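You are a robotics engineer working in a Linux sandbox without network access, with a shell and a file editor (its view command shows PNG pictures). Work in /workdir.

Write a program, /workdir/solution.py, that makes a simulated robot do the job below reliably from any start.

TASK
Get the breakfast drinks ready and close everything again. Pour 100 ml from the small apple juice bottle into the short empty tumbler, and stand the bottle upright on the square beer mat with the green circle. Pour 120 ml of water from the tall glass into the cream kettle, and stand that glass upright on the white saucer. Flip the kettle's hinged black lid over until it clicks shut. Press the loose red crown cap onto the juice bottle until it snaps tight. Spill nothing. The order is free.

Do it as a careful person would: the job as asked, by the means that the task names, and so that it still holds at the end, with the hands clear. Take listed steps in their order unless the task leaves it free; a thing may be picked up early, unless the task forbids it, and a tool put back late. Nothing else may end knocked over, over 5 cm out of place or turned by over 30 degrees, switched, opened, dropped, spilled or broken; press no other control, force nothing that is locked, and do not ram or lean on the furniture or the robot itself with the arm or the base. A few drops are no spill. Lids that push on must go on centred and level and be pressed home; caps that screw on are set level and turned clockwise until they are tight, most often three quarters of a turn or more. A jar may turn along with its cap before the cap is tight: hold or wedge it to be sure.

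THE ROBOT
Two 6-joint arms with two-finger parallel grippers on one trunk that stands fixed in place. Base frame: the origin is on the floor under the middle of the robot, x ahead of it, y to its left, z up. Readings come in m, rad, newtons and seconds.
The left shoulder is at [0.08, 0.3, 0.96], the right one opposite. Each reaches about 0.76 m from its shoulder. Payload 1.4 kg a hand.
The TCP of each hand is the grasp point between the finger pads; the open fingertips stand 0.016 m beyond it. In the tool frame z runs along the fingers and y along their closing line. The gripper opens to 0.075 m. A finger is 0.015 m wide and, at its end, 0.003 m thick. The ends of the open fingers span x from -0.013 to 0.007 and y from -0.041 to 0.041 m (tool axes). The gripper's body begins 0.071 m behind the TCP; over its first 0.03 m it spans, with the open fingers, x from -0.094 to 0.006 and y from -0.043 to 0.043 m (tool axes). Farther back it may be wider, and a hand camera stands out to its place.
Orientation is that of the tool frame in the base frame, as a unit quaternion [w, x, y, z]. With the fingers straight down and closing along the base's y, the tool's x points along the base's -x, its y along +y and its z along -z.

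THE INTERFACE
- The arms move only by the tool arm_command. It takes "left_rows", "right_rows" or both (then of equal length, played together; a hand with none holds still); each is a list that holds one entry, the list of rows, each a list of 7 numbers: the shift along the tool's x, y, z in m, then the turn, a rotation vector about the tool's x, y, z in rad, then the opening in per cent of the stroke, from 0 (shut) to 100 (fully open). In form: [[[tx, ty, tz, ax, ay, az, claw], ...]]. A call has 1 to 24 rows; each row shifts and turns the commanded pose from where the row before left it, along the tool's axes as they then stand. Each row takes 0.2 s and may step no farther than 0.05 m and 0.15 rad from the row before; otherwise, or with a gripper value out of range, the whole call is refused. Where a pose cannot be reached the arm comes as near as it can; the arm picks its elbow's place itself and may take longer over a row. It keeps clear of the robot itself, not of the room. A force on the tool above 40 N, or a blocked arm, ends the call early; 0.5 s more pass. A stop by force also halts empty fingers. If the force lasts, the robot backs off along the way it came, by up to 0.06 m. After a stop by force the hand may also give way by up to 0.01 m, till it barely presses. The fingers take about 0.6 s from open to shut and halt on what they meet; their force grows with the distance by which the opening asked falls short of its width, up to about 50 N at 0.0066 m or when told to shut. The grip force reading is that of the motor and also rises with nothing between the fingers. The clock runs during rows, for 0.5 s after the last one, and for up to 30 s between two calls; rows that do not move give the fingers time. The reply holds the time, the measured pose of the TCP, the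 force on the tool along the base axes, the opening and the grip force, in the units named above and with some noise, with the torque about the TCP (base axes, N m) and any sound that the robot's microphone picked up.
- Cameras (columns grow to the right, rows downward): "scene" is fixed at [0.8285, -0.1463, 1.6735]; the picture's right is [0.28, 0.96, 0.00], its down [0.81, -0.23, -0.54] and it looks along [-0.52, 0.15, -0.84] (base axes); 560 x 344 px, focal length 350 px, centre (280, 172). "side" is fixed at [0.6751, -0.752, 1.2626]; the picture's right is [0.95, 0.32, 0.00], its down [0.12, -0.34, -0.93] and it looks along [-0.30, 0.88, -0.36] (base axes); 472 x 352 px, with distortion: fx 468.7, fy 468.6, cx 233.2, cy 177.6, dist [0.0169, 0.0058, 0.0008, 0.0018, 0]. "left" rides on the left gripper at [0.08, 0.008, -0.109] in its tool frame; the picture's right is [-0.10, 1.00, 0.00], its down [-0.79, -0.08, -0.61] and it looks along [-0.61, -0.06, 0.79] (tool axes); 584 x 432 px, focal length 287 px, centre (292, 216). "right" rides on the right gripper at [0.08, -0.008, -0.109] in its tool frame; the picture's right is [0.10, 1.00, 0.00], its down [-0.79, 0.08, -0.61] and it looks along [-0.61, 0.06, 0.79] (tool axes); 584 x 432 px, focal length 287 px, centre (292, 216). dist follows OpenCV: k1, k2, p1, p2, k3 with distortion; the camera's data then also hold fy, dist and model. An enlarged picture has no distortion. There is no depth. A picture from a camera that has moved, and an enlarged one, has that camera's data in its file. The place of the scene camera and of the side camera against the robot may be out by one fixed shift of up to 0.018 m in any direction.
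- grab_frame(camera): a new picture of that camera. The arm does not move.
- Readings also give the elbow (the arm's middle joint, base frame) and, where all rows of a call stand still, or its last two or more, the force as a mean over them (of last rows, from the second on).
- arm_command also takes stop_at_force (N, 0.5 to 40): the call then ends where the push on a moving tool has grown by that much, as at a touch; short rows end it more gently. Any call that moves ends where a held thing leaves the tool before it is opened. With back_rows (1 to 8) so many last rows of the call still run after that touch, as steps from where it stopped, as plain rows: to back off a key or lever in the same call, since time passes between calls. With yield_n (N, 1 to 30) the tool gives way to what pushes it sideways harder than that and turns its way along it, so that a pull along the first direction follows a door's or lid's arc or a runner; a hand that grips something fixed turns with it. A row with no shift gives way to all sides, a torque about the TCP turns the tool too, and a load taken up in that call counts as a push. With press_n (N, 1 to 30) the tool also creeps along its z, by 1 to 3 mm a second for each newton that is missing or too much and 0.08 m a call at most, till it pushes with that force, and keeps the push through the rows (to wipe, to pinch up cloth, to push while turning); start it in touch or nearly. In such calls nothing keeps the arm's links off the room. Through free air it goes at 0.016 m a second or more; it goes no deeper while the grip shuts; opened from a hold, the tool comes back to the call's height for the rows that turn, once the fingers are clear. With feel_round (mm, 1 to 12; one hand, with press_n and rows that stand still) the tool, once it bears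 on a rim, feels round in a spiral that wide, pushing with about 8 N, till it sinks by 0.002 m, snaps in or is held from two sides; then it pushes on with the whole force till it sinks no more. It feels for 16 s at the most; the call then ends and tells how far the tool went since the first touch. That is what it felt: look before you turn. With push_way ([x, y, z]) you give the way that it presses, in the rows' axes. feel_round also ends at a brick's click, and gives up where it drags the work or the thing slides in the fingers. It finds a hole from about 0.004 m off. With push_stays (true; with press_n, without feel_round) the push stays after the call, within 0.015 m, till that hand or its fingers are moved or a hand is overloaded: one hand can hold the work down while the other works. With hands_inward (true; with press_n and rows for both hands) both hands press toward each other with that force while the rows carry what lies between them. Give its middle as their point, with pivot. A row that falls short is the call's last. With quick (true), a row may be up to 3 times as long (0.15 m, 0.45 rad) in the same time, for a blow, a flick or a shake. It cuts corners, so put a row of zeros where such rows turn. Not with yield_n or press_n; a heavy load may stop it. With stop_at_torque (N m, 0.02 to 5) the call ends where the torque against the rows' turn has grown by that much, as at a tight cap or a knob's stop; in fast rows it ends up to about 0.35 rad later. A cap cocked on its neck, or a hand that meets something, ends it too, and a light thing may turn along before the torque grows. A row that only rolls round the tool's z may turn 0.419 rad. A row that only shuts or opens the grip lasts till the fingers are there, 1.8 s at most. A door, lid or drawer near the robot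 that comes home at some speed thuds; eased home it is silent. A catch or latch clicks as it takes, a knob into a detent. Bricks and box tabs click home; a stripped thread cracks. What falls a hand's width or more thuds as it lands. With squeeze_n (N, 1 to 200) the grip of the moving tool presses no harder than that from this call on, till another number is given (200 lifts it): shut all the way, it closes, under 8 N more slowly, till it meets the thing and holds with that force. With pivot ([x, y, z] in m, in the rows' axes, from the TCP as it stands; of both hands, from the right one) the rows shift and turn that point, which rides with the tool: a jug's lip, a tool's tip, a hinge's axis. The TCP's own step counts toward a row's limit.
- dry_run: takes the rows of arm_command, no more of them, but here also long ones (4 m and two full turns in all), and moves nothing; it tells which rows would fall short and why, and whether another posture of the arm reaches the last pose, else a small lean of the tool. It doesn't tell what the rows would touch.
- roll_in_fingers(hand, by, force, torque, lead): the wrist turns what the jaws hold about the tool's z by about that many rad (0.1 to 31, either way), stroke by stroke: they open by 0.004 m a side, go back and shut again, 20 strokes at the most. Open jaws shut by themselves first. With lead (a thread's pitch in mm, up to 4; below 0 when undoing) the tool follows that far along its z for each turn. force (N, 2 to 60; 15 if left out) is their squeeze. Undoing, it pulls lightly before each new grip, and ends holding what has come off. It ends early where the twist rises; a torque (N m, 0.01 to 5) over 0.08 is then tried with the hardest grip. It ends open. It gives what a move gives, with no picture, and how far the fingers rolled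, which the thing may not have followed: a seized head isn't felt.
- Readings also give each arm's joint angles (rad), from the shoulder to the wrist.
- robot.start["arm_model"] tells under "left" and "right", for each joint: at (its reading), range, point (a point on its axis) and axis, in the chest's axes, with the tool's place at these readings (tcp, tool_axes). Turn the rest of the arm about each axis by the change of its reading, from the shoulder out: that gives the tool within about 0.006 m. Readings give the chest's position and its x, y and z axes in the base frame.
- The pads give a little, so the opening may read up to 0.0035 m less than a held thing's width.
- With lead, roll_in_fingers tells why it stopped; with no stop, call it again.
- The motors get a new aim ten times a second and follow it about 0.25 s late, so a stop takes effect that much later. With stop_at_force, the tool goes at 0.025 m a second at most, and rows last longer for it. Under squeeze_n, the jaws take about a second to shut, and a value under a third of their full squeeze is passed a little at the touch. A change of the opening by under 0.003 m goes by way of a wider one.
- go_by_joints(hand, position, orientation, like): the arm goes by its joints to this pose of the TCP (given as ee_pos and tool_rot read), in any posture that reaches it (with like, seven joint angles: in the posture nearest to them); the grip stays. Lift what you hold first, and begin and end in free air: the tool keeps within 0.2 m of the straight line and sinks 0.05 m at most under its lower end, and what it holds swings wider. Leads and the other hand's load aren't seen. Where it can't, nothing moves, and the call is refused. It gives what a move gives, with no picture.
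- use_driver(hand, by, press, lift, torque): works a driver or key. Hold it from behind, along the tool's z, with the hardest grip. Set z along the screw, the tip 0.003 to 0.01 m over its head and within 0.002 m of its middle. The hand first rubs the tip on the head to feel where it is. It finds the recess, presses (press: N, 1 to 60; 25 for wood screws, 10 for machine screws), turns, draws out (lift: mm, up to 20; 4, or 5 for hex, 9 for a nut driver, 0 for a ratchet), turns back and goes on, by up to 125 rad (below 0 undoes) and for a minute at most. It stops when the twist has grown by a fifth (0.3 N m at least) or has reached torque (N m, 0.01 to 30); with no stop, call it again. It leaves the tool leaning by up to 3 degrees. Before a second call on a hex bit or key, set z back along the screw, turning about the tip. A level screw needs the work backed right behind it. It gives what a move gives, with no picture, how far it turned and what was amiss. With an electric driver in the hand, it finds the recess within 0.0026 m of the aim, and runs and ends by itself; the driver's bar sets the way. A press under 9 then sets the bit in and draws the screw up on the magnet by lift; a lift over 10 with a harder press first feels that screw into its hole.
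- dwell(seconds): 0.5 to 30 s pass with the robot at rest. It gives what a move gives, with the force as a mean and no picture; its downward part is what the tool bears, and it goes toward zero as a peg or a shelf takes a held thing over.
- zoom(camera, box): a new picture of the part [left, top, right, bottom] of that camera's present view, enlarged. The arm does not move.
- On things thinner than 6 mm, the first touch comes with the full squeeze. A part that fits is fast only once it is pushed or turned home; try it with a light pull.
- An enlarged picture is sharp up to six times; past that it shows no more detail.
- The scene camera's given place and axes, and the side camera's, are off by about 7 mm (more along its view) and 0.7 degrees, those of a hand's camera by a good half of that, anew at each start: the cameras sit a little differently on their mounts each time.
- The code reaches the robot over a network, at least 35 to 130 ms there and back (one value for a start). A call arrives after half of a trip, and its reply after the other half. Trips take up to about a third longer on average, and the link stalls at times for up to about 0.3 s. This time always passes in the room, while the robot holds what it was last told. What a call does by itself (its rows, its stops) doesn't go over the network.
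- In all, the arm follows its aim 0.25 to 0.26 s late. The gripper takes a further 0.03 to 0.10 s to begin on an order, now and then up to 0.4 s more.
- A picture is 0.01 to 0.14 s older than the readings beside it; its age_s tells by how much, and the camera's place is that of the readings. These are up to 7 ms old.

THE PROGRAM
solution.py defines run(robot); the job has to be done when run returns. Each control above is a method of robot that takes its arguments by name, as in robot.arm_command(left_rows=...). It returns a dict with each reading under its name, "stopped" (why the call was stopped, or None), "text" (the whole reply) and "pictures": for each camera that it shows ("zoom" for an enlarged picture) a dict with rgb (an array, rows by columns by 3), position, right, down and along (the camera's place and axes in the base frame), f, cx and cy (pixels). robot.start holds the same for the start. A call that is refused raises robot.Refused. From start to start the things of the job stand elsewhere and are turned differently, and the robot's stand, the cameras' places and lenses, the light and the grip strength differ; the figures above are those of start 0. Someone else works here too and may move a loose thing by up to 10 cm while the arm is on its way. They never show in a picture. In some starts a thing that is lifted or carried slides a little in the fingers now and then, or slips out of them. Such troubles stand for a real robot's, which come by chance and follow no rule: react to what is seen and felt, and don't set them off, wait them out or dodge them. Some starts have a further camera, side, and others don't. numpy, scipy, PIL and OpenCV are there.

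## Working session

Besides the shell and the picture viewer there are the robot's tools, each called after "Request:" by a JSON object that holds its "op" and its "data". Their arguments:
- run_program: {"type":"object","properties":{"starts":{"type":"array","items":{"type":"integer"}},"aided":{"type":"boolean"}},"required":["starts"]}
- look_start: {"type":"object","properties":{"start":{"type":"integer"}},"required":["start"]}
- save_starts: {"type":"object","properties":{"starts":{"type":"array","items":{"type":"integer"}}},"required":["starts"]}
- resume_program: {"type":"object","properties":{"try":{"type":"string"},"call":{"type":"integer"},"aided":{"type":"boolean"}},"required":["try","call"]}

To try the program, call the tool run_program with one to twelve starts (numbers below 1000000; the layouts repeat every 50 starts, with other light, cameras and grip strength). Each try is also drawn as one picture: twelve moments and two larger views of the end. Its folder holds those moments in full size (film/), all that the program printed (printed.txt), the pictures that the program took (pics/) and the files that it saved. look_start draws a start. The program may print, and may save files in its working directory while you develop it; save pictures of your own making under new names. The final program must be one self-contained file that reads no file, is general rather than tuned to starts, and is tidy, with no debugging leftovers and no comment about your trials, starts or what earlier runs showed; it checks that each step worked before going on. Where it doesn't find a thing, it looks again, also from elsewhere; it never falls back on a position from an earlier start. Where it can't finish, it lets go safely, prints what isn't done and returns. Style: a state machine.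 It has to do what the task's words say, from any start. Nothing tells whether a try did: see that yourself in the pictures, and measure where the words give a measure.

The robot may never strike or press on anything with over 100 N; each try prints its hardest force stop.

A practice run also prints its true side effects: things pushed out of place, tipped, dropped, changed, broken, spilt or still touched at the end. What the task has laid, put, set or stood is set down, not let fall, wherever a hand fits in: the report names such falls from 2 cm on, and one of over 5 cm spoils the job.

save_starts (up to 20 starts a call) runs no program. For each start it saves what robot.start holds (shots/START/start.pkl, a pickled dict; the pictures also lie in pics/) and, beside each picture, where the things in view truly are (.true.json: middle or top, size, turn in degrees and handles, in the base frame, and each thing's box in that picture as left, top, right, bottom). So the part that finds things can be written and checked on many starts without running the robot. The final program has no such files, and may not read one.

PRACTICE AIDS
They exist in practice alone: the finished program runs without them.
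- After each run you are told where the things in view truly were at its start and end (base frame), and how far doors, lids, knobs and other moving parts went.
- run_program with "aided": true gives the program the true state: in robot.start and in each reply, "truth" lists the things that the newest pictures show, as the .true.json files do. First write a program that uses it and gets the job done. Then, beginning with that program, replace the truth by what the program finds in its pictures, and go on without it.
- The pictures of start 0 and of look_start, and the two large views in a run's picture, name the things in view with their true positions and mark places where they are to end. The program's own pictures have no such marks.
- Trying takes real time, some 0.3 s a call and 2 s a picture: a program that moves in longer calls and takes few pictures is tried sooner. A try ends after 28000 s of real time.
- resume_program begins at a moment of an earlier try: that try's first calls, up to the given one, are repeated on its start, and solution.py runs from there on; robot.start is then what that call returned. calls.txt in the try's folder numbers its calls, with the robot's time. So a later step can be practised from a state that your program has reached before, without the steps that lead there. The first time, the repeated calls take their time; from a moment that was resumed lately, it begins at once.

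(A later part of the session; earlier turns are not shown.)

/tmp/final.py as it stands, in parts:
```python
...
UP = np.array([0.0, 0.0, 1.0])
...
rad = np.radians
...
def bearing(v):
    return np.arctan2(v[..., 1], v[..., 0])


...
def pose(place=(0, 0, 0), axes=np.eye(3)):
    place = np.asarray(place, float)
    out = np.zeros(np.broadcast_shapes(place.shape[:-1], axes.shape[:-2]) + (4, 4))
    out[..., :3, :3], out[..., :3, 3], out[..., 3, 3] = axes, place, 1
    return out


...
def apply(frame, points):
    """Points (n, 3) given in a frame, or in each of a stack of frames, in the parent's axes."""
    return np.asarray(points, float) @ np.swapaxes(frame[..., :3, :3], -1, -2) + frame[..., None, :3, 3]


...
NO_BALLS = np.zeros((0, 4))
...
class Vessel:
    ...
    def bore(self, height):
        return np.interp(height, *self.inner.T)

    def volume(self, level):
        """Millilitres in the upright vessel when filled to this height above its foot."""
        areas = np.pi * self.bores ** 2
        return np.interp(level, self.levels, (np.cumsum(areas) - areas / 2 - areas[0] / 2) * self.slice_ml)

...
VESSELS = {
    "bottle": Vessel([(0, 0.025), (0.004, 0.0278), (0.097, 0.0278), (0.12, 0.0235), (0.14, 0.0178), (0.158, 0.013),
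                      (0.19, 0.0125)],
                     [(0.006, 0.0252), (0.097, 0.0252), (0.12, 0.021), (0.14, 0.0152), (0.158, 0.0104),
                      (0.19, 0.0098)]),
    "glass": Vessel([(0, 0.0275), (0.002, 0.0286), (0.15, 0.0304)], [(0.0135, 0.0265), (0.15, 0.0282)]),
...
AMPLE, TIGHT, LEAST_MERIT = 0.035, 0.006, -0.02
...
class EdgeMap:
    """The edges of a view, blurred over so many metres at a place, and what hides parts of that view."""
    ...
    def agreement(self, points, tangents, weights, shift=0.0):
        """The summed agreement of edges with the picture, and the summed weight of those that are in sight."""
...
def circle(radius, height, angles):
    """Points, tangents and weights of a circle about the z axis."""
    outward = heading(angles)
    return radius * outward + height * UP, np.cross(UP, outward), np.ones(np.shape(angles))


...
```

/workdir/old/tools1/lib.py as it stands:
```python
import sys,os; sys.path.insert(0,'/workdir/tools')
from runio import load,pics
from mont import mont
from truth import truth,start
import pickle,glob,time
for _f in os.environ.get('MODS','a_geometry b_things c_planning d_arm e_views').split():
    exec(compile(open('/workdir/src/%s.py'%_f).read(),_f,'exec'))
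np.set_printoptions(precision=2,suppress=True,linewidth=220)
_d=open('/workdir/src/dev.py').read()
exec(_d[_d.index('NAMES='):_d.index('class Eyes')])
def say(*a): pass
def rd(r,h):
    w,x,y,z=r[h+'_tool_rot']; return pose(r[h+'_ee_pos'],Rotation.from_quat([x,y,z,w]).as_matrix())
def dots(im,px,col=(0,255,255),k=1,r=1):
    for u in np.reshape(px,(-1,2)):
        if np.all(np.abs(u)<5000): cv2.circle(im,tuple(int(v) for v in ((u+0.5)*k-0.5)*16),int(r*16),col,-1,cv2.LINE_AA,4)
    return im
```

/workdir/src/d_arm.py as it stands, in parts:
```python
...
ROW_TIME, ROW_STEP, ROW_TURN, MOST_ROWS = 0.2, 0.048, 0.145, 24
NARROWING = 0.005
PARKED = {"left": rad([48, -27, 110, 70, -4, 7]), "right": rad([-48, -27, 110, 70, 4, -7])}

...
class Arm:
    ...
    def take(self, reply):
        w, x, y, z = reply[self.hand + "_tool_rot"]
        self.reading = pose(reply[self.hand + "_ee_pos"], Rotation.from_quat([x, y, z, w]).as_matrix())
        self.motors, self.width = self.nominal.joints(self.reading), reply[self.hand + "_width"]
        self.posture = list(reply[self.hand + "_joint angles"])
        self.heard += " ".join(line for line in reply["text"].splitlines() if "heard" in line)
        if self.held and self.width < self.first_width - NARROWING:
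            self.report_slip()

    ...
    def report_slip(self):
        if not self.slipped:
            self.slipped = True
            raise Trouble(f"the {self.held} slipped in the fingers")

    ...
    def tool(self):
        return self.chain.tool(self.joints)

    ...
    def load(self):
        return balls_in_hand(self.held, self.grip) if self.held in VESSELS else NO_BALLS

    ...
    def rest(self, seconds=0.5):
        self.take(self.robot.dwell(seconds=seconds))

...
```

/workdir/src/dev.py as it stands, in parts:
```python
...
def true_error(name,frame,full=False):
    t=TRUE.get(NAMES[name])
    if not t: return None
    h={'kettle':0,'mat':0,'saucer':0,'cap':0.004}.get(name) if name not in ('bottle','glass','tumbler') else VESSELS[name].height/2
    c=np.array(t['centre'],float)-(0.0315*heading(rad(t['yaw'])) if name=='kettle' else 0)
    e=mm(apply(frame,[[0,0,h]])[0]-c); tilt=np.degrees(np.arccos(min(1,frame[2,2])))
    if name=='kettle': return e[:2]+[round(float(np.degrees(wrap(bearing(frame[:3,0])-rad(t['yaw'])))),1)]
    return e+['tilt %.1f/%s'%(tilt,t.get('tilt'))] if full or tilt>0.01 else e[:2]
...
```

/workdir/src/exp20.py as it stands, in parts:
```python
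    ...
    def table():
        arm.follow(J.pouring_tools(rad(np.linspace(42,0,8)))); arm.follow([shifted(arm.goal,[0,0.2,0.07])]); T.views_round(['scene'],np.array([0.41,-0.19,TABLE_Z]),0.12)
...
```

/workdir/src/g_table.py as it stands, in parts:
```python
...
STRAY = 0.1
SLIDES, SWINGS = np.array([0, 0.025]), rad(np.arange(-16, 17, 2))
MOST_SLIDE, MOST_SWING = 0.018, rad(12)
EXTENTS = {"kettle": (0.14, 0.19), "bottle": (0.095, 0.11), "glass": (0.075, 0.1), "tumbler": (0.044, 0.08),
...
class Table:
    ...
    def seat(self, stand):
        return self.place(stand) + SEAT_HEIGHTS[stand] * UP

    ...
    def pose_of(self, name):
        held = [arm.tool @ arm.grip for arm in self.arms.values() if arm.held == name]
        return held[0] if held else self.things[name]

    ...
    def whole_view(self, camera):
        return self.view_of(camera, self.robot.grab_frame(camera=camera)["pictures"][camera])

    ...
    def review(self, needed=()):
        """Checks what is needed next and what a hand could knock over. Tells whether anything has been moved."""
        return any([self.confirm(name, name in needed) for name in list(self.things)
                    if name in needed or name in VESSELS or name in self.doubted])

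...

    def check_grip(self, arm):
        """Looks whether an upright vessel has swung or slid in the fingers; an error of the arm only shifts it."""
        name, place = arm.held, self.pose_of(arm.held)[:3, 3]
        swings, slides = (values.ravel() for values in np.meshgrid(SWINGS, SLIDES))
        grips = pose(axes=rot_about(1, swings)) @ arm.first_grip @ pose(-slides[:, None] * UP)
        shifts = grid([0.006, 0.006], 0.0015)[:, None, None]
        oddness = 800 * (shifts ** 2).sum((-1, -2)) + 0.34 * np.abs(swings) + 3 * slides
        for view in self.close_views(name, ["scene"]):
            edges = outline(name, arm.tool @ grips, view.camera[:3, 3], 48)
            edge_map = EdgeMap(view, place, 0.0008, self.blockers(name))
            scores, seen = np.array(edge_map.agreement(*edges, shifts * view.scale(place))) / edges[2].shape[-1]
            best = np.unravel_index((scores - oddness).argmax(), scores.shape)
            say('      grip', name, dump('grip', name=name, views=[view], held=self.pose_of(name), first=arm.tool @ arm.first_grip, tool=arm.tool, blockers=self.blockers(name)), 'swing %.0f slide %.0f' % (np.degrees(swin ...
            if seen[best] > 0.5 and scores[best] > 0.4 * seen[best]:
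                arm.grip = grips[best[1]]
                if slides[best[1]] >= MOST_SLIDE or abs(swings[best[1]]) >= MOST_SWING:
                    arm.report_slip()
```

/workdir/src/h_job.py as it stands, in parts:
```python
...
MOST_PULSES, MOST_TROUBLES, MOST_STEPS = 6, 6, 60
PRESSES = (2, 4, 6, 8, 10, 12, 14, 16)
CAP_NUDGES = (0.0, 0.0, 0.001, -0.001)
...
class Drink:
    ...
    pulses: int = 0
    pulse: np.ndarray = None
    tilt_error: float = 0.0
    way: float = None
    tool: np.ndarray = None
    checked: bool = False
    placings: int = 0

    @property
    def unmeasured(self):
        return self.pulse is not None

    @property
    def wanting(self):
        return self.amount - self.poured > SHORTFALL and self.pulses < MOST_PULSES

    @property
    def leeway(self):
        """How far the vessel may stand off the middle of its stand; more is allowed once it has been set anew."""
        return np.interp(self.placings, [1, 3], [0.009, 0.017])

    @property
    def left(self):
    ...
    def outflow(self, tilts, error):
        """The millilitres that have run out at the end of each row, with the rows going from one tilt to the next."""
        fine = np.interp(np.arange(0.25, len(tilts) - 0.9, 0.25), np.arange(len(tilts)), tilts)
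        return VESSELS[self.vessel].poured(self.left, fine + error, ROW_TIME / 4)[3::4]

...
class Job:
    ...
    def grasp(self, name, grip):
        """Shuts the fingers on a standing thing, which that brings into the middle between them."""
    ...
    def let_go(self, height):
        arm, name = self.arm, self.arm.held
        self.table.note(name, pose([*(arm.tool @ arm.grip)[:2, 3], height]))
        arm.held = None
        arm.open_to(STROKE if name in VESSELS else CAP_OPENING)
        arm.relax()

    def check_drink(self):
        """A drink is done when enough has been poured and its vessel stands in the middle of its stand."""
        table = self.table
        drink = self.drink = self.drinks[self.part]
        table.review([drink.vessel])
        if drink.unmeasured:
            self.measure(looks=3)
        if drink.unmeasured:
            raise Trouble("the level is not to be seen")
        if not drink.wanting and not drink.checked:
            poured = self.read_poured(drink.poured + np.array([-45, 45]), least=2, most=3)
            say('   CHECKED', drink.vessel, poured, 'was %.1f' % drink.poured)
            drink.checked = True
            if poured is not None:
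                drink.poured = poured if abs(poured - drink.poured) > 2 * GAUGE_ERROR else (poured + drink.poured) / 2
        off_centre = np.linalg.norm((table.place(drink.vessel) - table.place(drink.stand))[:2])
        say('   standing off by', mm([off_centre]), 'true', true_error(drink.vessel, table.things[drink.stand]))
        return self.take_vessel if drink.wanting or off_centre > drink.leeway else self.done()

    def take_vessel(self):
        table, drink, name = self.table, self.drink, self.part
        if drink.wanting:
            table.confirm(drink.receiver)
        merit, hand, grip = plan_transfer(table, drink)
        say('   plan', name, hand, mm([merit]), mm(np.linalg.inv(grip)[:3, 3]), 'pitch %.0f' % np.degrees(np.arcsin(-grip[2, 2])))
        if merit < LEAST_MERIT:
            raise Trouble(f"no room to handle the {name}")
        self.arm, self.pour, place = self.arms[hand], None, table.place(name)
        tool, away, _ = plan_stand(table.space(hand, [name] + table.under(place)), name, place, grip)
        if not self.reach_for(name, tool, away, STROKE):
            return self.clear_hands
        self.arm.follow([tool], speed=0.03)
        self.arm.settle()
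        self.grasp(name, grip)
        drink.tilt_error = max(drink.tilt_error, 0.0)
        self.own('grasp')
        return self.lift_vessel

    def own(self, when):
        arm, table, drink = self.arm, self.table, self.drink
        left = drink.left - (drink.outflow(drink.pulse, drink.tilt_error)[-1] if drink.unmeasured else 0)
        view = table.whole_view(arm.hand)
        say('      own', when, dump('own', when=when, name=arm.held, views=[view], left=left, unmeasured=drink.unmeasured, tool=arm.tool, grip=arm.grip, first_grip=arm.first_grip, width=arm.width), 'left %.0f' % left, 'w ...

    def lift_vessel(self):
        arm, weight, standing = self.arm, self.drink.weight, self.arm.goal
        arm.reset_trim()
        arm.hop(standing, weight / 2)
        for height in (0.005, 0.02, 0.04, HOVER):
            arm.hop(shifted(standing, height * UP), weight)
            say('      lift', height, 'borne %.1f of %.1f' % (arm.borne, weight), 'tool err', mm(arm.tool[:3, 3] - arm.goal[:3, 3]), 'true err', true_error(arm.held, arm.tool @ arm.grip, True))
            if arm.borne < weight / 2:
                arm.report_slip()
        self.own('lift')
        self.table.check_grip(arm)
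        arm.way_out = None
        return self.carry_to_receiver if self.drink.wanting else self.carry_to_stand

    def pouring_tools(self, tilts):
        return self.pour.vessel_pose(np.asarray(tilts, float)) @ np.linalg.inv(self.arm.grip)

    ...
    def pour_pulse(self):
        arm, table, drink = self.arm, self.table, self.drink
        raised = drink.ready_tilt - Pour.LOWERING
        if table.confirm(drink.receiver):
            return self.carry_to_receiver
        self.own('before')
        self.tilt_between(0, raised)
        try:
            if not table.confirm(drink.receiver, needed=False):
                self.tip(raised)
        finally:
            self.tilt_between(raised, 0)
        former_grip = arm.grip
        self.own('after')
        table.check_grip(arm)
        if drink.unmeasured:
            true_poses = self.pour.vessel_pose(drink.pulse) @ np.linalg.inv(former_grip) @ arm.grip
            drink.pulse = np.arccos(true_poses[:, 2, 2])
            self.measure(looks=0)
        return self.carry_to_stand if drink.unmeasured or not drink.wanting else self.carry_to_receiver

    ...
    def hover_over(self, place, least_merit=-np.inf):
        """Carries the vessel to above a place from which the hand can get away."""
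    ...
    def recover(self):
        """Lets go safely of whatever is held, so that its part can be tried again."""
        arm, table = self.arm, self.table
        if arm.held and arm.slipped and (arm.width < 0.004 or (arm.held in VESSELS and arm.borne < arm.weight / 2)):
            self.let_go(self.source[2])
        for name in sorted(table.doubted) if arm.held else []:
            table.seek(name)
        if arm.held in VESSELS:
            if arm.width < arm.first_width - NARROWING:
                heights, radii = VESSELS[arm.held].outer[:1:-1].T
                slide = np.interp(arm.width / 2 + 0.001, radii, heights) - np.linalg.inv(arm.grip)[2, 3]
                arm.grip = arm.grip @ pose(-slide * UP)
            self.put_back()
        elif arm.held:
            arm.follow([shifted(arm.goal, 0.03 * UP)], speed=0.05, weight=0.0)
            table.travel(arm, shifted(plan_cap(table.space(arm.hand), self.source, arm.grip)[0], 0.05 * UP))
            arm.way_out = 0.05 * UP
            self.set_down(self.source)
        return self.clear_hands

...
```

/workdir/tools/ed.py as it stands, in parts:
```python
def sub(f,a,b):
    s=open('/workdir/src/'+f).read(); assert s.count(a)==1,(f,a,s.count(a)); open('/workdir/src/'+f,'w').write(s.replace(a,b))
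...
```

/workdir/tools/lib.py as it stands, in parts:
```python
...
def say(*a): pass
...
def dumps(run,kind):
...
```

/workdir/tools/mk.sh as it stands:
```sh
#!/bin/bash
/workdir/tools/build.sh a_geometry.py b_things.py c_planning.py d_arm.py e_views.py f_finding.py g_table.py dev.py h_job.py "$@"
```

```bash
cd /workdir && cp old/src_063/h_job.py src/h_job.py && python3 - <<'E'
exec(open('tools/ed.py').read())
sub('h_job.py','''        self.grasp(name, grip)
        return self.lift_vessel
''','''        self.grasp(name, grip)
        drink.tilt_error = max(drink.tilt_error, 0.0)
        return self.lift_vessel
''')
sub('h_job.py','''    def lift_vessel(self):
        arm, weight''','''    def lift_vessel(self):
        """Lifts in short steps. A hand that springs up beyond its goal has lost its load."""
        arm, weight''')
sub('h_job.py','''            if arm.borne < weight / 2:
                arm.report_slip()
        self.table.check_grip(arm)
''','''            if arm.tool[2, 3] - arm.goal[2, 3] > MOST_RISE:
                arm.report_slip()
        self.check_grip()
''')
sub('h_job.py','''    def pouring_tools(self, tilts):''','''    def check_grip(self):
        self.table.check_grip(self.arm, self.drink.content - self.drink.expected)

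    def pouring_tools(self, tilts):''')
sub('h_job.py','''        former_grip = arm.grip
        table.check_grip(arm)
''','''        former_grip = arm.grip
        self.check_grip()
''')
sub('h_job.py','''        arm, table, drink = self.arm, self.table, self.drink
        table.review()
        self.hover_over(table.seat(drink.stand), 2 * LEAST_MERIT)
        table.check_grip(arm)
''','''        table, drink = self.table, self.drink
        table.review()
        self.hover_over(table.seat(drink.stand), 2 * LEAST_MERIT)
        self.check_grip()
''')
sub('h_job.py','''    @property
    def wanting(self):''','''    @property
    def expected(self):
        """What should have been poured in all, with any pulse that is still to be measured."""
        return self.poured + (self.outflow(self.pulse, self.tilt_error)[-1] if self.unmeasured else 0.0)

    @property
    def wanting(self):''')
sub('h_job.py','''        drink = self.drink
        expected = drink.poured + drink.outflow(drink.pulse, drink.tilt_error)[-1]
''','''        drink, expected = self.drink, self.drink.expected
''')
sub('h_job.py','''PRESSES = (2,''','''MOST_RISE = 0.009
PRESSES = (2,''')
sub('h_job.py','''        if arm.held and arm.slipped and (arm.width < 0.004 or (arm.held in VESSELS and arm.borne < arm.weight / 2)):
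            self.let_go(self.source[2])
''','''        if arm.held and arm.slipped:
            arm.rest(1.5)
            say('   slipped: width %.1f borne %.1f of %.1f' % (1e3 * arm.width, arm.borne, arm.weight), true_error(arm.held, arm.tool @ arm.grip, True))
            if arm.width < 0.004 or (arm.held in VESSELS and arm.borne < arm.weight / 2):
                self.let_go(self.source[2])
''')
sub('d_arm.py','NARROWING = 0.005\n','NARROWING, LEAST_SQUEEZE = 0.005, 10.0\n')
sub('d_arm.py','''        if self.held and self.width < self.first_width - NARROWING:
''','''        slack = reply[self.hand + "_finger_force"] < LEAST_SQUEEZE
        if self.held and (slack or self.width < self.first_width - NARROWING):
''')
sub('g_table.py','''SLIDES, SWINGS = np.array([0, 0.025]), rad(np.arange(-16, 17, 2))
MOST_SLIDE, MOST_SWING = 0.018, rad(12)''','''SLIDES, SWINGS = {"bottle": [0.0, 0.025], "glass": [0.0]}, rad(np.arange(-16, 17, 2))
MOST_SLIDE, MOST_SWING = 0.015, rad(12)''')
sub('g_table.py','''    def check_grip(self, arm):
        """Looks whether an upright vessel has swung or slid in the fingers; an error of the arm only shifts it."""
        name, place = arm.held, self.pose_of(arm.held)[:3, 3]
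        swings, slides = (values.ravel() for values in np.meshgrid(SWINGS, SLIDES))
''','''    def check_grip(self, arm, volume):
        """Looks whether an upright vessel has swung or slid in the fingers; an error of the arm only shifts it.

        The straight glass shows a slide to the hand's own camera alone, by the height of the water in it.
        """
        name, place = arm.held, self.pose_of(arm.held)[:3, 3]
        slide = read_slide(name, self.pose_of(name), self.whole_view(arm.hand), volume) if name == "glass" else 0.0
        if slide >= MOST_SLIDE:
            arm.grip = arm.grip @ pose(-slide * UP)
            arm.report_slip()
        swings, slides = (values.ravel() for values in np.meshgrid(SWINGS, SLIDES[name]))
''')
s=open('src/f_finding.py').read().rstrip('\n')+'''


def read_slide(name, frame, view, volume):
    """How much lower than thought a held vessel is, by the near edge of its liquid in a view from that hand."""
    vessel, slides = VESSELS[name], np.arange(-0.007, 0.045, 0.0005)
    level = np.interp(volume, vessel.volume(vessel.levels), vessel.levels)
    near = bearing(view.camera[:3, 3] - frame[:3, 3]) + np.linspace(-0.9, 0.9, 32)
    edge, tangents, weights = circle(vessel.bore(level), 0, near)
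    middles = apply(frame, (level - slides)[:, None] * UP)
    view.robot_balls = NO_BALLS
    scores = EdgeMap(view, middles[0], 0.0003).agreement(middles[:, None] + edge, tangents, weights)[0] / len(edge)
    say('      slide', dump('slide', name=name, views=[view], frame=frame, volume=volume), '%.1f q %.2f' % (1e3 * slides[(scores - 6 * np.abs(slides)).argmax()], scores[(scores - 6 * np.abs(slides)).argmax()]), true_error(name, frame, True))
    return slides[(scores - 6 * np.abs(slides)).argmax()]
'''
open('src/f_finding.py','w').write(s)
E
tail -c 200 old/src_063/f_finding.py | od -c | tail -3; tools/mk.sh && cat > /tmp/o6.py <<'E'
import sys; exec(open('/workdir/tools/lib.py').read())
def dump(*a,**k): return ''
A=[];B=[]
for d in sorted(glob.glob('/workdir/runs/064_*')):
    for e in dumps(os.path.basename(d),'own'):
        if e['name']=='glass':
            fr=e['tool']@e['grip']; A.append(read_slide('glass',fr,e['views'][0],e['left'])); B.append([read_slide('glass',fr@pose(s*UP),e['views'][0],e['left']) for s in (0.025,0.038)])
print(np.percentile(A,[0,50,90,100])*1e3, np.percentile(B,[0,2,5,50,100],axis=0).T*1e3)
E
OMP_NUM_THREADS=1 python3 /tmp/o6.py
```

```text
0000260   b   e   s   t   ]   )   )  \n                   r   e   t   u
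0000300   r   n       N   o   n   e  \n
0000310
[-5.5  1.5  4.  10.5] [[19.5  22.11 22.77 26.5  35.5 ]
 [-2.    8.71 35.27 39.25 44.5 ]]
```

Request:
{"op": "run_program", "data": {"starts": [58,5,76,224,231,132,66,101,121,3,108,255], "aided": true}}

```text
start 58: the program ran to its end; ended at 456 s after 334 calls; force stops 0; side effects: none; picture: runs/065_start58/film.png
truly, at the start (base frame, m): apple juice bottle middle [0.673, 0.133, 0.841], turned -159.0 degrees; whisky tumbler middle [0.628, 0.272, 0.79], turned 112.0 degrees; beer mat middle [0.421, 0.262, 0.747], turned 117.0 degrees; highball glass middle [0.395, -0.008, 0.821], turned 30.0 degrees; kettle middle [0.595, -0.08, 0.844], turned 90.0 degrees; left saucer middle [0.431, -0.208, 0.753], turned -103.0 degrees; kettle lid middle [0.594, -0.058, 1.002], turned to 81.8 degrees (shut 0.0, open 82.0); crown cap middle [0.4, 0.11, 0.75], turned 90.0 degrees; kettle switch middle [0.691, -0.055, 0.768], turned to 0.0 degrees (shut 0.0, open 14.0)
truly, at the end (base frame, m): apple juice bottle middle [0.421, 0.26, 0.843], turned -128.0 degrees; whisky tumbler middle [0.628, 0.272, 0.79], turned 112.0 degrees; beer mat middle [0.421, 0.262, 0.747], turned 117.0 degrees; highball glass middle [0.429, -0.212, 0.827], turned -41.0 degrees; kettle middle [0.595, -0.08, 0.844], turned 90.0 degrees; left saucer middle [0.431, -0.208, 0.753], turned -103.0 degrees; kettle lid middle [0.594, -0.108, 0.945], turned to -0.0 degrees (shut 0.0, open 82.0); crown cap middle [0.421, 0.26, 0.938], turned -180.0 degrees
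truly, parts that move: kettle lid turns from 0 (shut) to 82 (open) degrees: 81.8 at the start, -0 to 81.8 on the way, -0 at the end; kettle switch turns from 0 (shut) to 14 (open) degrees: 0 at the start, 0 to 0 on the way, 0 at the end
All done.
Poured 101 ml of 100 ml into the tumbler.
Poured 119 ml of 120 ml into the kettle.

start 5: the program ran to its end; ended at 393 s after 286 calls; force stops 0; side effects: none; picture: runs/065_start5/film.png
truly, at the start (base frame, m): apple juice bottle middle [0.667, 0.086, 0.841], turned 19.0 degrees; whisky tumbler middle [0.694, 0.211, 0.79], turned -106.0 degrees; beer mat middle [0.486, 0.241, 0.747], turned -104.0 degrees; highball glass middle [0.537, 0.128, 0.821], turned 74.0 degrees; kettle middle [0.621, -0.121, 0.844], turned 128.0 degrees; left saucer middle [0.322, -0.082, 0.753], turned 18.0 degrees; kettle lid middle [0.607, -0.104, 1.002], turned to 81.8 degrees (shut 0.0, open 82.0); crown cap middle [0.35, 0.11, 0.75], turned 90.0 degrees; kettle switch middle [0.683, -0.043, 0.768], turned to 0.0 degrees (shut 0.0, open 14.0); table menu middle [0.82, 0.19, 0.816], turned -90.0 degrees
truly, at the end (base frame, m): apple juice bottle middle [0.484, 0.24, 0.843], turned 25.0 degrees; whisky tumbler middle [0.694, 0.211, 0.79], turned -106.0 degrees; beer mat middle [0.486, 0.241, 0.747], turned -104.0 degrees; highball glass middle [0.323, -0.072, 0.828], turned 110.0 degrees; kettle middle [0.621, -0.121, 0.844], turned 128.0 degrees; left saucer middle [0.322, -0.082, 0.753], turned 18.0 degrees; kettle lid middle [0.637, -0.144, 0.945], turned to -0.0 degrees (shut 0.0, open 82.0); crown cap middle [0.484, 0.24, 0.938], turned 115.0 degrees
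truly, parts that move: kettle lid turns from 0 (shut) to 82 (open) degrees: 81.8 at the start, -0 to 81.8 on the way, -0 at the end; kettle switch turns from 0 (shut) to 14 (open) degrees: 0 at the start, 0 to 0 on the way, 0 at the end
All done.
Poured 101 ml of 100 ml into the tumbler.
Poured 119 ml of 120 ml into the kettle.

start 76: the program ran to its end; ended at 402 s after 314 calls; force stops 0; side effects: none; picture: runs/065_start76/film.png
truly, at the start (base frame, m): apple juice bottle middle [0.446, 0.134, 0.841], turned 3.0 degrees; whisky tumbler middle [0.672, 0.265, 0.79], turned 84.0 degrees; beer mat middle [0.385, 0.263, 0.747], turned 76.0 degrees; highball glass middle [0.308, -0.049, 0.821], turned -128.0 degrees; kettle middle [0.538, -0.239, 0.844], turned 176.0 degrees; left saucer middle [0.288, -0.168, 0.753], turned 92.0 degrees; kettle lid middle [0.516, -0.237, 1.002], turned to 81.8 degrees (shut 0.0, open 82.0); kettle switch middle [0.521, -0.14, 0.768], turned to 0.0 degrees (shut 0.0, open 14.0); crown cap middle [0.3, 0.06, 0.75], turned 90.0 degrees; table menu middle [0.77, 0.14, 0.816], turned -90.0 degrees
truly, at the end (base frame, m): apple juice bottle middle [0.388, 0.258, 0.843], turned -17.0 degrees; whisky tumbler middle [0.672, 0.265, 0.79], turned 84.0 degrees; beer mat middle [0.385, 0.263, 0.747], turned 76.0 degrees; highball glass middle [0.288, -0.165, 0.827], turned -122.0 degrees; kettle middle [0.538, -0.239, 0.844], turned 176.0 degrees; left saucer middle [0.288, -0.168, 0.753], turned 92.0 degrees; kettle lid middle [0.566, -0.241, 0.945], turned to -0.0 degrees (shut 0.0, open 82.0); crown cap middle [0.388, 0.258, 0.938], turned -74.0 degrees
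truly, parts that move: kettle lid turns from 0 (shut) to 82 (open) degrees: 81.8 at the start, -0 to 81.8 on the way, -0 at the end; kettle switch turns from 0 (shut) to 14 (open) degrees: 0 at the start, 0 to 0 on the way, 0 at the end
All done.
Poured 98 ml of 100 ml into the tumbler.
Poured 117 ml of 120 ml into the kettle.

start 224: the program ran to its end; ended at 433 s after 320 calls; force stops 0; side effects: none; picture: runs/065_start224/film.png
truly, at the start (base frame, m): apple juice bottle middle [0.513, 0.165, 0.841], turned -83.0 degrees; whisky tumbler middle [0.469, 0.264, 0.79], turned -121.0 degrees; beer mat middle [0.321, 0.31, 0.747], turned 6.0 degrees; highball glass middle [0.389, 0.13, 0.821], turned -178.0 degrees; kettle middle [0.499, -0.134, 0.844], turned 41.0 degrees; left saucer middle [0.287, -0.221, 0.753], turned -87.0 degrees; kettle lid middle [0.515, -0.119, 1.002], turned to 81.8 degrees (shut 0.0, open 82.0); kettle switch middle [0.58, -0.191, 0.768], turned to 0.0 degrees (shut 0.0, open 14.0); crown cap middle [0.3, 0.11, 0.75], turned 90.0 degrees; table menu middle [0.77, 0.19, 0.816], turned -90.0 degrees
truly, at the end (base frame, m): apple juice bottle middle [0.319, 0.314, 0.843], turned -79.0 degrees; whisky tumbler middle [0.469, 0.264, 0.79], turned -121.0 degrees; beer mat middle [0.321, 0.31, 0.747], turned 6.0 degrees; highball glass middle [0.285, -0.228, 0.828], turned 177.0 degrees; kettle middle [0.499, -0.134, 0.844], turned 41.0 degrees; left saucer middle [0.287, -0.221, 0.753], turned -87.0 degrees; kettle lid middle [0.477, -0.152, 0.945], turned to -0.0 degrees (shut 0.0, open 82.0); crown cap middle [0.319, 0.314, 0.938], turned 135.0 degrees
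truly, parts that move: kettle lid turns from 0 (shut) to 82 (open) degrees: 81.8 at the start, -0 to 81.8 on the way, -0 at the end; kettle switch turns from 0 (shut) to 14 (open) degrees: 0 at the start, 0 to 0 on the way, 0 at the end
All done.
Poured 98 ml of 100 ml into the tumbler.
Poured 122 ml of 120 ml into the kettle.

start 231: the program ran to its end; ended at 524 s after 382 calls; force stops 0; side effects: none; picture: runs/065_start231/film.png
truly, at the start (base frame, m): apple juice bottle middle [0.681, 0.274, 0.841], turned -139.0 degrees; whisky tumbler middle [0.603, 0.381, 0.79], turned -20.0 degrees; beer mat middle [0.42, 0.377, 0.747], turned -69.0 degrees; highball glass middle [0.602, 0.08, 0.821], turned 147.0 degrees; kettle middle [0.485, -0.142, 0.844], turned -177.0 degrees; left saucer middle [0.383, 0.036, 0.753], turned -94.0 degrees; kettle lid middle [0.463, -0.144, 1.002], turned to 81.8 degrees (shut 0.0, open 82.0); crown cap middle [0.4, 0.16, 0.75], turned 90.0 degrees; kettle switch middle [0.455, -0.047, 0.768], turned to 0.0 degrees (shut 0.0, open 14.0)
truly, at the end (base frame, m): apple juice bottle middle [0.429, 0.377, 0.843], turned -148.0 degrees; whisky tumbler middle [0.603, 0.381, 0.79], turned -20.0 degrees; beer mat middle [0.42, 0.377, 0.747], turned -69.0 degrees; highball glass middle [0.388, 0.042, 0.828], turned -167.0 degrees; kettle middle [0.485, -0.142, 0.844], turned -177.0 degrees; left saucer middle [0.383, 0.036, 0.753], turned -94.0 degrees; kettle lid middle [0.513, -0.141, 0.945], turned to -0.0 degrees (shut 0.0, open 82.0); crown cap middle [0.429, 0.377, 0.938], turned 154.0 degrees
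truly, parts that move: kettle lid turns from 0 (shut) to 82 (open) degrees: 81.8 at the start, -0 to 81.8 on the way, -0 at the end; kettle switch turns from 0 (shut) to 14 (open) degrees: 0 at the start, 0 to 0 on the way, 0 at the end
Trouble with the bottle: the bottle slipped in the fingers
All done.
Poured 103 ml of 100 ml into the tumbler.
Poured 120 ml of 120 ml into the kettle.

start 132: the program ran to its end; ended at 411 s after 310 calls; force stops 0; side effects: none; picture: runs/065_start132/film.png
truly, at the start (base frame, m): apple juice bottle middle [0.622, -0.028, 0.841], turned -157.0 degrees; whisky tumbler middle [0.567, 0.254, 0.79], turned 147.0 degrees; beer mat middle [0.379, 0.164, 0.747], turned 97.0 degrees; highball glass middle [0.503, 0.076, 0.821], turned -108.0 degrees; kettle middle [0.593, -0.207, 0.844], turned -78.0 degrees; left saucer middle [0.38, -0.13, 0.753], turned -155.0 degrees; kettle lid middle [0.598, -0.228, 1.002], turned to 81.8 degrees (shut 0.0, open 82.0); kettle switch middle [0.503, -0.25, 0.768], turned to 0.0 degrees (shut 0.0, open 14.0); crown cap middle [0.35, 0.06, 0.75], turned 90.0 degrees
truly, at the end (base frame, m): apple juice bottle middle [0.38, 0.163, 0.843], turned -165.0 degrees; whisky tumbler middle [0.567, 0.254, 0.79], turned 147.0 degrees; beer mat middle [0.38, 0.163, 0.747], turned 96.0 degrees; highball glass middle [0.378, -0.127, 0.827], turned -88.0 degrees; kettle middle [0.593, -0.207, 0.844], turned -78.0 degrees; left saucer middle [0.38, -0.13, 0.753], turned -155.0 degrees; kettle lid middle [0.587, -0.179, 0.945], turned to -0.0 degrees (shut 0.0, open 82.0); crown cap middle [0.38, 0.163, 0.938], turned 132.0 degrees
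truly, parts that move: kettle lid turns from 0 (shut) to 82 (open) degrees: 81.8 at the start, -0 to 81.8 on the way, -0 at the end; kettle switch turns from 0 (shut) to 14 (open) degrees: 0 at the start, 0 to 0 on the way, 0 at the end
All done.
Poured 105 ml of 100 ml into the tumbler.
Poured 122 ml of 120 ml into the kettle.

start 66: the program ran to its end; ended at 606 s after 427 calls; force stops 0; side effects: none; picture: runs/065_start66/film.png
truly, at the start (base frame, m): apple juice bottle middle [0.628, 0.191, 0.841], turned 27.0 degrees; whisky tumbler middle [0.582, 0.331, 0.79], turned -33.0 degrees; beer mat middle [0.354, 0.312, 0.747], turned 39.0 degrees; highball glass middle [0.432, 0.081, 0.821], turned -136.0 degrees; kettle middle [0.57, -0.066, 0.844], turned 179.0 degrees; left saucer middle [0.277, 0.003, 0.753], turned 40.0 degrees; kettle lid middle [0.548, -0.066, 1.002], turned to 81.8 degrees (shut 0.0, open 82.0); crown cap middle [0.3, 0.16, 0.75], turned 90.0 degrees; kettle switch middle [0.547, 0.031, 0.768], turned to 0.0 degrees (shut 0.0, open 14.0); table menu middle [0.77, 0.24, 0.816], turned -90.0 degrees; salt cellar middle [0.79, 0.12, 0.785], turned 90.0 degrees
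truly, at the end (base frame, m): apple juice bottle middle [0.355, 0.316, 0.843], turned -17.0 degrees; whisky tumbler middle [0.582, 0.331, 0.79], turned -32.0 degrees; beer mat middle [0.354, 0.312, 0.747], turned 39.0 degrees; highball glass middle [0.274, 0.004, 0.827], turned -117.0 degrees; kettle middle [0.57, -0.066, 0.844], turned 179.0 degrees; left saucer middle [0.277, 0.003, 0.753], turned 40.0 degrees; kettle lid middle [0.598, -0.066, 0.945], turned to -0.0 degrees (shut 0.0, open 82.0); crown cap middle [0.355, 0.316, 0.938], turned -62.0 degrees
truly, parts that move: kettle lid turns from 0 (shut) to 82 (open) degrees: 81.8 at the start, -0 to 81.8 on the way, -0 at the end; kettle switch turns from 0 (shut) to 14 (open) degrees: 0 at the start, 0 to 0 on the way, 0 at the end
All done.
Poured 100 ml of 100 ml into the tumbler.
Poured 119 ml of 120 ml into the kettle.

start 101: the program ran to its end; ended at 508 s after 391 calls; force stops 0; side effects: none; picture: runs/065_start101/film.png
truly, at the start (base frame, m): apple juice bottle middle [0.444, 0.188, 0.841], turned -75.0 degrees; whisky tumbler middle [0.571, 0.162, 0.79], turned 123.0 degrees; beer mat middle [0.416, 0.303, 0.747], turned -80.0 degrees; highball glass middle [0.545, 0.047, 0.821], turned -138.0 degrees; kettle middle [0.553, -0.143, 0.844], turned 23.0 degrees; left saucer middle [0.281, -0.187, 0.753], turned -2.0 degrees; kettle lid middle [0.573, -0.134, 1.002], turned to 81.8 degrees (shut 0.0, open 82.0); crown cap middle [0.3, 0.11, 0.75], turned 90.0 degrees; kettle switch middle [0.613, -0.222, 0.768], turned to 0.0 degrees (shut 0.0, open 14.0); table menu middle [0.77, 0.19, 0.816], turned -90.0 degrees
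truly, at the end (base frame, m): apple juice bottle middle [0.411, 0.301, 0.843], turned -59.0 degrees; whisky tumbler middle [0.571, 0.162, 0.79], turned 123.0 degrees; beer mat middle [0.416, 0.303, 0.747], turned -80.0 degrees; highball glass middle [0.282, -0.184, 0.827], turned 152.0 degrees; kettle middle [0.553, -0.143, 0.844], turned 23.0 degrees; left saucer middle [0.281, -0.187, 0.753], turned -2.0 degrees; kettle lid middle [0.527, -0.153, 0.945], turned to -0.0 degrees (shut 0.0, open 82.0); crown cap middle [0.411, 0.301, 0.938], turned 130.0 degrees
truly, parts that move: kettle lid turns from 0 (shut) to 82 (open) degrees: 81.8 at the start, -0 to 81.8 on the way, -0 at the end; kettle switch turns from 0 (shut) to 14 (open) degrees: 0 at the start, 0 to 0 on the way, 0 at the end
Trouble with the glass: the glass slipped in the fingers
All done.
Poured 100 ml of 100 ml into the tumbler.
Poured 120 ml of 120 ml into the kettle.

start 121: the program ran to its end; ended at 497 s after 390 calls; force stops 0; side effects: none; picture: runs/065_start121/film.png
truly, at the start (base frame, m): apple juice bottle middle [0.623, 0.126, 0.841], turned 3.0 degrees; whisky tumbler middle [0.687, 0.368, 0.79], turned 87.0 degrees; beer mat middle [0.455, 0.225, 0.747], turned -6.0 degrees; highball glass middle [0.547, 0.111, 0.821], turned 92.0 degrees; kettle middle [0.63, -0.093, 0.844], turned -4.0 degrees; left saucer middle [0.269, -0.027, 0.753], turned 104.0 degrees; kettle lid middle [0.652, -0.094, 1.002], turned to 81.8 degrees (shut 0.0, open 82.0); crown cap middle [0.3, 0.16, 0.75], turned 90.0 degrees; kettle switch middle [0.647, -0.191, 0.768], turned to 0.0 degrees (shut 0.0, open 14.0); table menu middle [0.77, 0.24, 0.816], turned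 -90.0 degrees; salt cellar middle [0.79, 0.12, 0.785], turned 90.0 degrees
truly, at the end (base frame, m): apple juice bottle middle [0.455, 0.222, 0.843], turned 7.0 degrees; whisky tumbler middle [0.687, 0.368, 0.79], turned 87.0 degrees; beer mat middle [0.455, 0.225, 0.747], turned -6.0 degrees; highball glass middle [0.265, -0.022, 0.827], turned 143.0 degrees; kettle middle [0.63, -0.093, 0.844], turned -4.0 degrees; left saucer middle [0.269, -0.027, 0.753], turned 104.0 degrees; kettle lid middle [0.602, -0.091, 0.945], turned to -0.0 degrees (shut 0.0, open 82.0); crown cap middle [0.455, 0.222, 0.938], turned 120.0 degrees
truly, parts that move: kettle lid turns from 0 (shut) to 82 (open) degrees: 81.8 at the start, -0 to 81.8 on the way, -0 at the end; kettle switch turns from 0 (shut) to 14 (open) degrees: 0 at the start, 0 to 0 on the way, 0 at the end
All done.
Poured 101 ml of 100 ml into the tumbler.
Poured 125 ml of 120 ml into the kettle.

start 3: the program ran to its end; ended at 505 s after 379 calls; force stops 0; side effects: none; picture: runs/065_start3/film.png
truly, at the start (base frame, m): apple juice bottle middle [0.581, 0.209, 0.841], turned -124.0 degrees; whisky tumbler middle [0.593, 0.385, 0.79], turned -1.0 degrees; beer mat middle [0.383, 0.319, 0.747], turned 109.0 degrees; highball glass middle [0.427, 0.112, 0.821], turned -32.0 degrees; kettle middle [0.544, -0.112, 0.844], turned -176.0 degrees; left saucer middle [0.316, -0.094, 0.753], turned 108.0 degrees; kettle lid middle [0.522, -0.114, 1.002], turned to 81.8 degrees (shut 0.0, open 82.0); crown cap middle [0.35, 0.16, 0.75], turned 90.0 degrees; kettle switch middle [0.514, -0.017, 0.768], turned to 0.0 degrees (shut 0.0, open 14.0); table menu middle [0.82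, 0.24, 0.816], turned -90.0 degrees
truly, at the end (base frame, m): apple juice bottle middle [0.391, 0.319, 0.843], turned -77.0 degrees; whisky tumbler middle [0.593, 0.385, 0.79], turned -1.0 degrees; beer mat middle [0.383, 0.319, 0.747], turned 109.0 degrees; highball glass middle [0.315, -0.087, 0.827], turned 5.0 degrees; kettle middle [0.544, -0.112, 0.844], turned -176.0 degrees; left saucer middle [0.316, -0.094, 0.753], turned 108.0 degrees; kettle lid middle [0.572, -0.111, 0.945], turned to -0.0 degrees (shut 0.0, open 82.0); crown cap middle [0.391, 0.319, 0.938], turned -114.0 degrees
truly, parts that move: kettle lid turns from 0 (shut) to 82 (open) degrees: 81.8 at the start, -0 to 81.8 on the way, -0 at the end; kettle switch turns from 0 (shut) to 14 (open) degrees: 0 at the start, 0 to 0 on the way, 0 at the end
Trouble with the bottle: the bottle slipped in the fingers
All done.
Poured 99 ml of 100 ml into the tumbler.
Poured 118 ml of 120 ml into the kettle.

start 108: the program ran to its end; ended at 421 s after 328 calls; force stops 0; side effects: none; picture: runs/065_start108/film.png
truly, at the start (base frame, m): apple juice bottle middle [0.673, 0.133, 0.841], turned -159.0 degrees; whisky tumbler middle [0.628, 0.272, 0.79], turned 112.0 degrees; beer mat middle [0.421, 0.262, 0.747], turned 117.0 degrees; highball glass middle [0.395, -0.008, 0.821], turned 30.0 degrees; kettle middle [0.595, -0.08, 0.844], turned 90.0 degrees; left saucer middle [0.431, -0.208, 0.753], turned -103.0 degrees; kettle lid middle [0.594, -0.058, 1.002], turned to 81.8 degrees (shut 0.0, open 82.0); crown cap middle [0.4, 0.11, 0.75], turned 90.0 degrees; kettle switch middle [0.691, -0.055, 0.768], turned to 0.0 degrees (shut 0.0, open 14.0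)
truly, at the end (base frame, m): apple juice bottle middle [0.422, 0.263, 0.843], turned -126.0 degrees; whisky tumbler middle [0.628, 0.272, 0.79], turned 112.0 degrees; beer mat middle [0.421, 0.262, 0.747], turned 117.0 degrees; highball glass middle [0.434, -0.215, 0.828], turned -41.0 degrees; kettle middle [0.595, -0.08, 0.844], turned 90.0 degrees; left saucer middle [0.431, -0.208, 0.753], turned -103.0 degrees; kettle lid middle [0.594, -0.108, 0.945], turned to -0.0 degrees (shut 0.0, open 82.0); crown cap middle [0.422, 0.263, 0.938], turned -27.0 degrees
truly, parts that move: kettle lid turns from 0 (shut) to 82 (open) degrees: 81.8 at the start, -0 to 81.8 on the way, -0 at the end; kettle switch turns from 0 (shut) to 14 (open) degrees: 0 at the start, 0 to 0 on the way, 0 at the end
All done.
Poured 101 ml of 100 ml into the tumbler.
Poured 123 ml of 120 ml into the kettle.

start 255: the program ran to its end; ended at 389 s after 303 calls; force stops 0; side effects: none; picture: runs/065_start255/film.png
truly, at the start (base frame, m): apple juice bottle middle [0.667, 0.086, 0.841], turned 19.0 degrees; whisky tumbler middle [0.694, 0.211, 0.79], turned -106.0 degrees; beer mat middle [0.486, 0.241, 0.747], turned -104.0 degrees; highball glass middle [0.537, 0.128, 0.821], turned 74.0 degrees; kettle middle [0.621, -0.121, 0.844], turned 128.0 degrees; left saucer middle [0.322, -0.082, 0.753], turned 18.0 degrees; kettle lid middle [0.607, -0.104, 1.002], turned to 81.8 degrees (shut 0.0, open 82.0); crown cap middle [0.35, 0.11, 0.75], turned 90.0 degrees; kettle switch middle [0.683, -0.043, 0.768], turned to 0.0 degrees (shut 0.0, open 14.0); table menu middle [0.82, 0.19, 0.816], turned -90.0 degrees
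truly, at the end (base frame, m): apple juice bottle middle [0.481, 0.238, 0.843], turned 25.0 degrees; whisky tumbler middle [0.694, 0.211, 0.79], turned -106.0 degrees; beer mat middle [0.486, 0.241, 0.747], turned -104.0 degrees; highball glass middle [0.318, -0.078, 0.827], turned 105.0 degrees; kettle middle [0.621, -0.121, 0.844], turned 128.0 degrees; left saucer middle [0.322, -0.082, 0.753], turned 17.0 degrees; kettle lid middle [0.637, -0.144, 0.945], turned to -0.0 degrees (shut 0.0, open 82.0); crown cap middle [0.481, 0.238, 0.938], turned 116.0 degrees
truly, parts that move: kettle lid turns from 0 (shut) to 82 (open) degrees: 81.8 at the start, -0 to 81.8 on the way, -0 at the end; kettle switch turns from 0 (shut) to 14 (open) degrees: 0 at the start, 0 to 0 on the way, 0 at the end
All done.
Poured 99 ml of 100 ml into the tumbler.
Poured 121 ml of 120 ml into the kettle.
```

```bash
cd /workdir; for s in 231 101 3; do echo == $s; grep -B4 -A8 "TROUBLE" runs/065_start$s/out.txt | grep -v "locate\|presence" | cut -c1-170; done; grep -h "  slide " runs/065_*/out.txt | awk '{print $3}' | sort -n | tail -8 | tr '\n' ' '; echo; grep "STATE" runs/065_start66/out.txt | awk '{printf "%s(%s) ",$3,$6}'
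```

```text
== 231
[62]    grasp bottle width 0.0517 tool err [0.9, 0.8, 0.1]
[62] STATE lift_vessel bottle t 120.5
[64]       lift 0.005 borne 4.7 of 4.5 tool err [-0.1, -0.8, -4.8] true err [-4.1, -3.6, 0.1, 'tilt 0.3/0']
[65] TROUBLE Trouble('the bottle slipped in the fingers') 
[65] STATE recover bottle t 122.9
[66]    slipped: width 31.2 borne 1.0 of 4.5 [5.6, -1.0, 59.5, 'tilt 6.7/2']
[68] STATE clear_hands bottle t 127.4
[70] STATE choose bottle t 133.8
[70] STATE check_drink bottle t 133.8
== 101
[222]    pour plan [27.9] way/turn [ 56. -71.] [64.3, 2.7]
[222]    !!! MOVED highball glass [0.545, 0.047, 0.879] [0.553, 0.06, 0.821] arm_command
[223]    REPLY arm_command stopped in row 9 (left hand): the held thing left the tool; the commanded pose is now the measured one ['stopped in row 9 (left hand): the held
[223] TROUBLE Trouble('the glass slipped in the fingers') 
[223] STATE recover glass t 291.6
[224]    slipped: width 0.0 borne -16.9 of 4.7 [-35.2, -64.2, 252.6, 'tilt 9.3/0']
[226] STATE clear_hands glass t 296.4
[227] STATE choose glass t 301.0
[227] STATE check_drink glass t 301.0
== 3
[125]    stand plan [8.0]
[127]       grip bottle  swing -12 slide 0 q 0.49 seen 0.72 err [-4.7, -1.8, 4.4, 'tilt 3.9/3']
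[127] TROUBLE Trouble('the bottle slipped in the fingers') 
[127] STATE recover bottle t 196.7
[128]    slipped: width 51.5 borne 3.9 of 3.5 [-4.6, -1.9, 4.3, 'tilt 3.8/3']
[128]    stand plan [-11.9]
[135]    down: tool err [2.5, -0.4, 4.7] true err [-4.3, -1.4, 4.6, 'tilt 0.9/0']
[137] STATE clear_hands bottle t 210.0
[139] STATE choose bottle t 216.0
[139] STATE check_drink bottle t 216.0
5.5 5.5 5.5 6.5 8.0 8.5 11.5 11.5 
withdraw(0.0) survey(8.1) clear_hands(102.8) choose(102.8) check_drink(102.8) take_vessel(102.8) lift_vessel(137.1) carry_to_receiver(141.3) pour_pulse(147.3) carry_to_receiver(165.2) pour_pulse(167.0) carry_to_receiver(184.8) pour_pulse(186.4) carry_to_stand(203.7) clear_hands(216.8) choose(222.7) check_drink(222.7) take_vessel(254.2) lift_vessel(267.8) carry_to_stand(272.1) clear_hands(286.4) choose(293.3) check_drink(293.3) clear_hands(318.1) choose(318.1) take_cap(318.1) carry_cap(334.4) aim_cap(343.3) press_cap(353.8) clear_hands(366.1) choose(370.3) check_drink(370.3) take_vessel(370.3) lift_vessel(402.6) carry_to_receiver(406.8) pour_pulse(413.7) carry_to_receiver(427.7) pour_pulse(429.1) carry_to_stand(460.0) carry_to_receiver(474.4) pour_pulse(480.4) carry_to_stand(511.4) clear_hands(558.8) choose(566.0) check_drink(566.0) clear_hands(587.8) choose(587.8) shut_lid(587.8) clear_hands(600.7) choose(604.7) check_drink(604.7) clear_hands(604.7) choose(604.7) check_drink(604.7) clear_hands(604.7) choose(604.7) finish(604.7) 
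```

```bash
cd /workdir && cat /tmp/k2.py; OMP_NUM_THREADS=1 python3 /tmp/k2.py '065_*'
```

```text
exec(open('/workdir/tools/lib.py').read())
from PIL import Image
import glob
ims=[]
for pat in sys.argv[1:]:
  for r in sorted(glob.glob('/workdir/runs/'+pat)):
    run=r.split('/')[-1]; L=open(r+'/out.txt').read().split('\n')
    pulses=[i for i,l in enumerate(L) if 'PULSE glass' in l]
    if not pulses: continue
    plan=[l for l in L[:pulses[0]] if 'pour plan' in l][-1]; last=int(L[pulses[-1]][1:L[pulses[-1]].index(']')])
    E=[e for e in dumps(run,'locate') if e['name']=='kettle' and e['call']>last]
    if not E: continue
    e=E[min(1,len(E)-1)]; v=e['views'][0]; im=cv2.resize(v.rgb[:,80:480],(380,327)); cv2.putText(im,'%s %s'%(run[4:],plan[plan.index('turn')+5:]),(5,20),0,0.5,(0,0,255),2); ims.append(im)
ims+=[ims[0]*0]*(-len(ims)%4)
Image.fromarray(np.vstack([np.hstack(ims[k:k+4]) for k in range(0,len(ims),4)])).save('/workdir/view/m.png')
```

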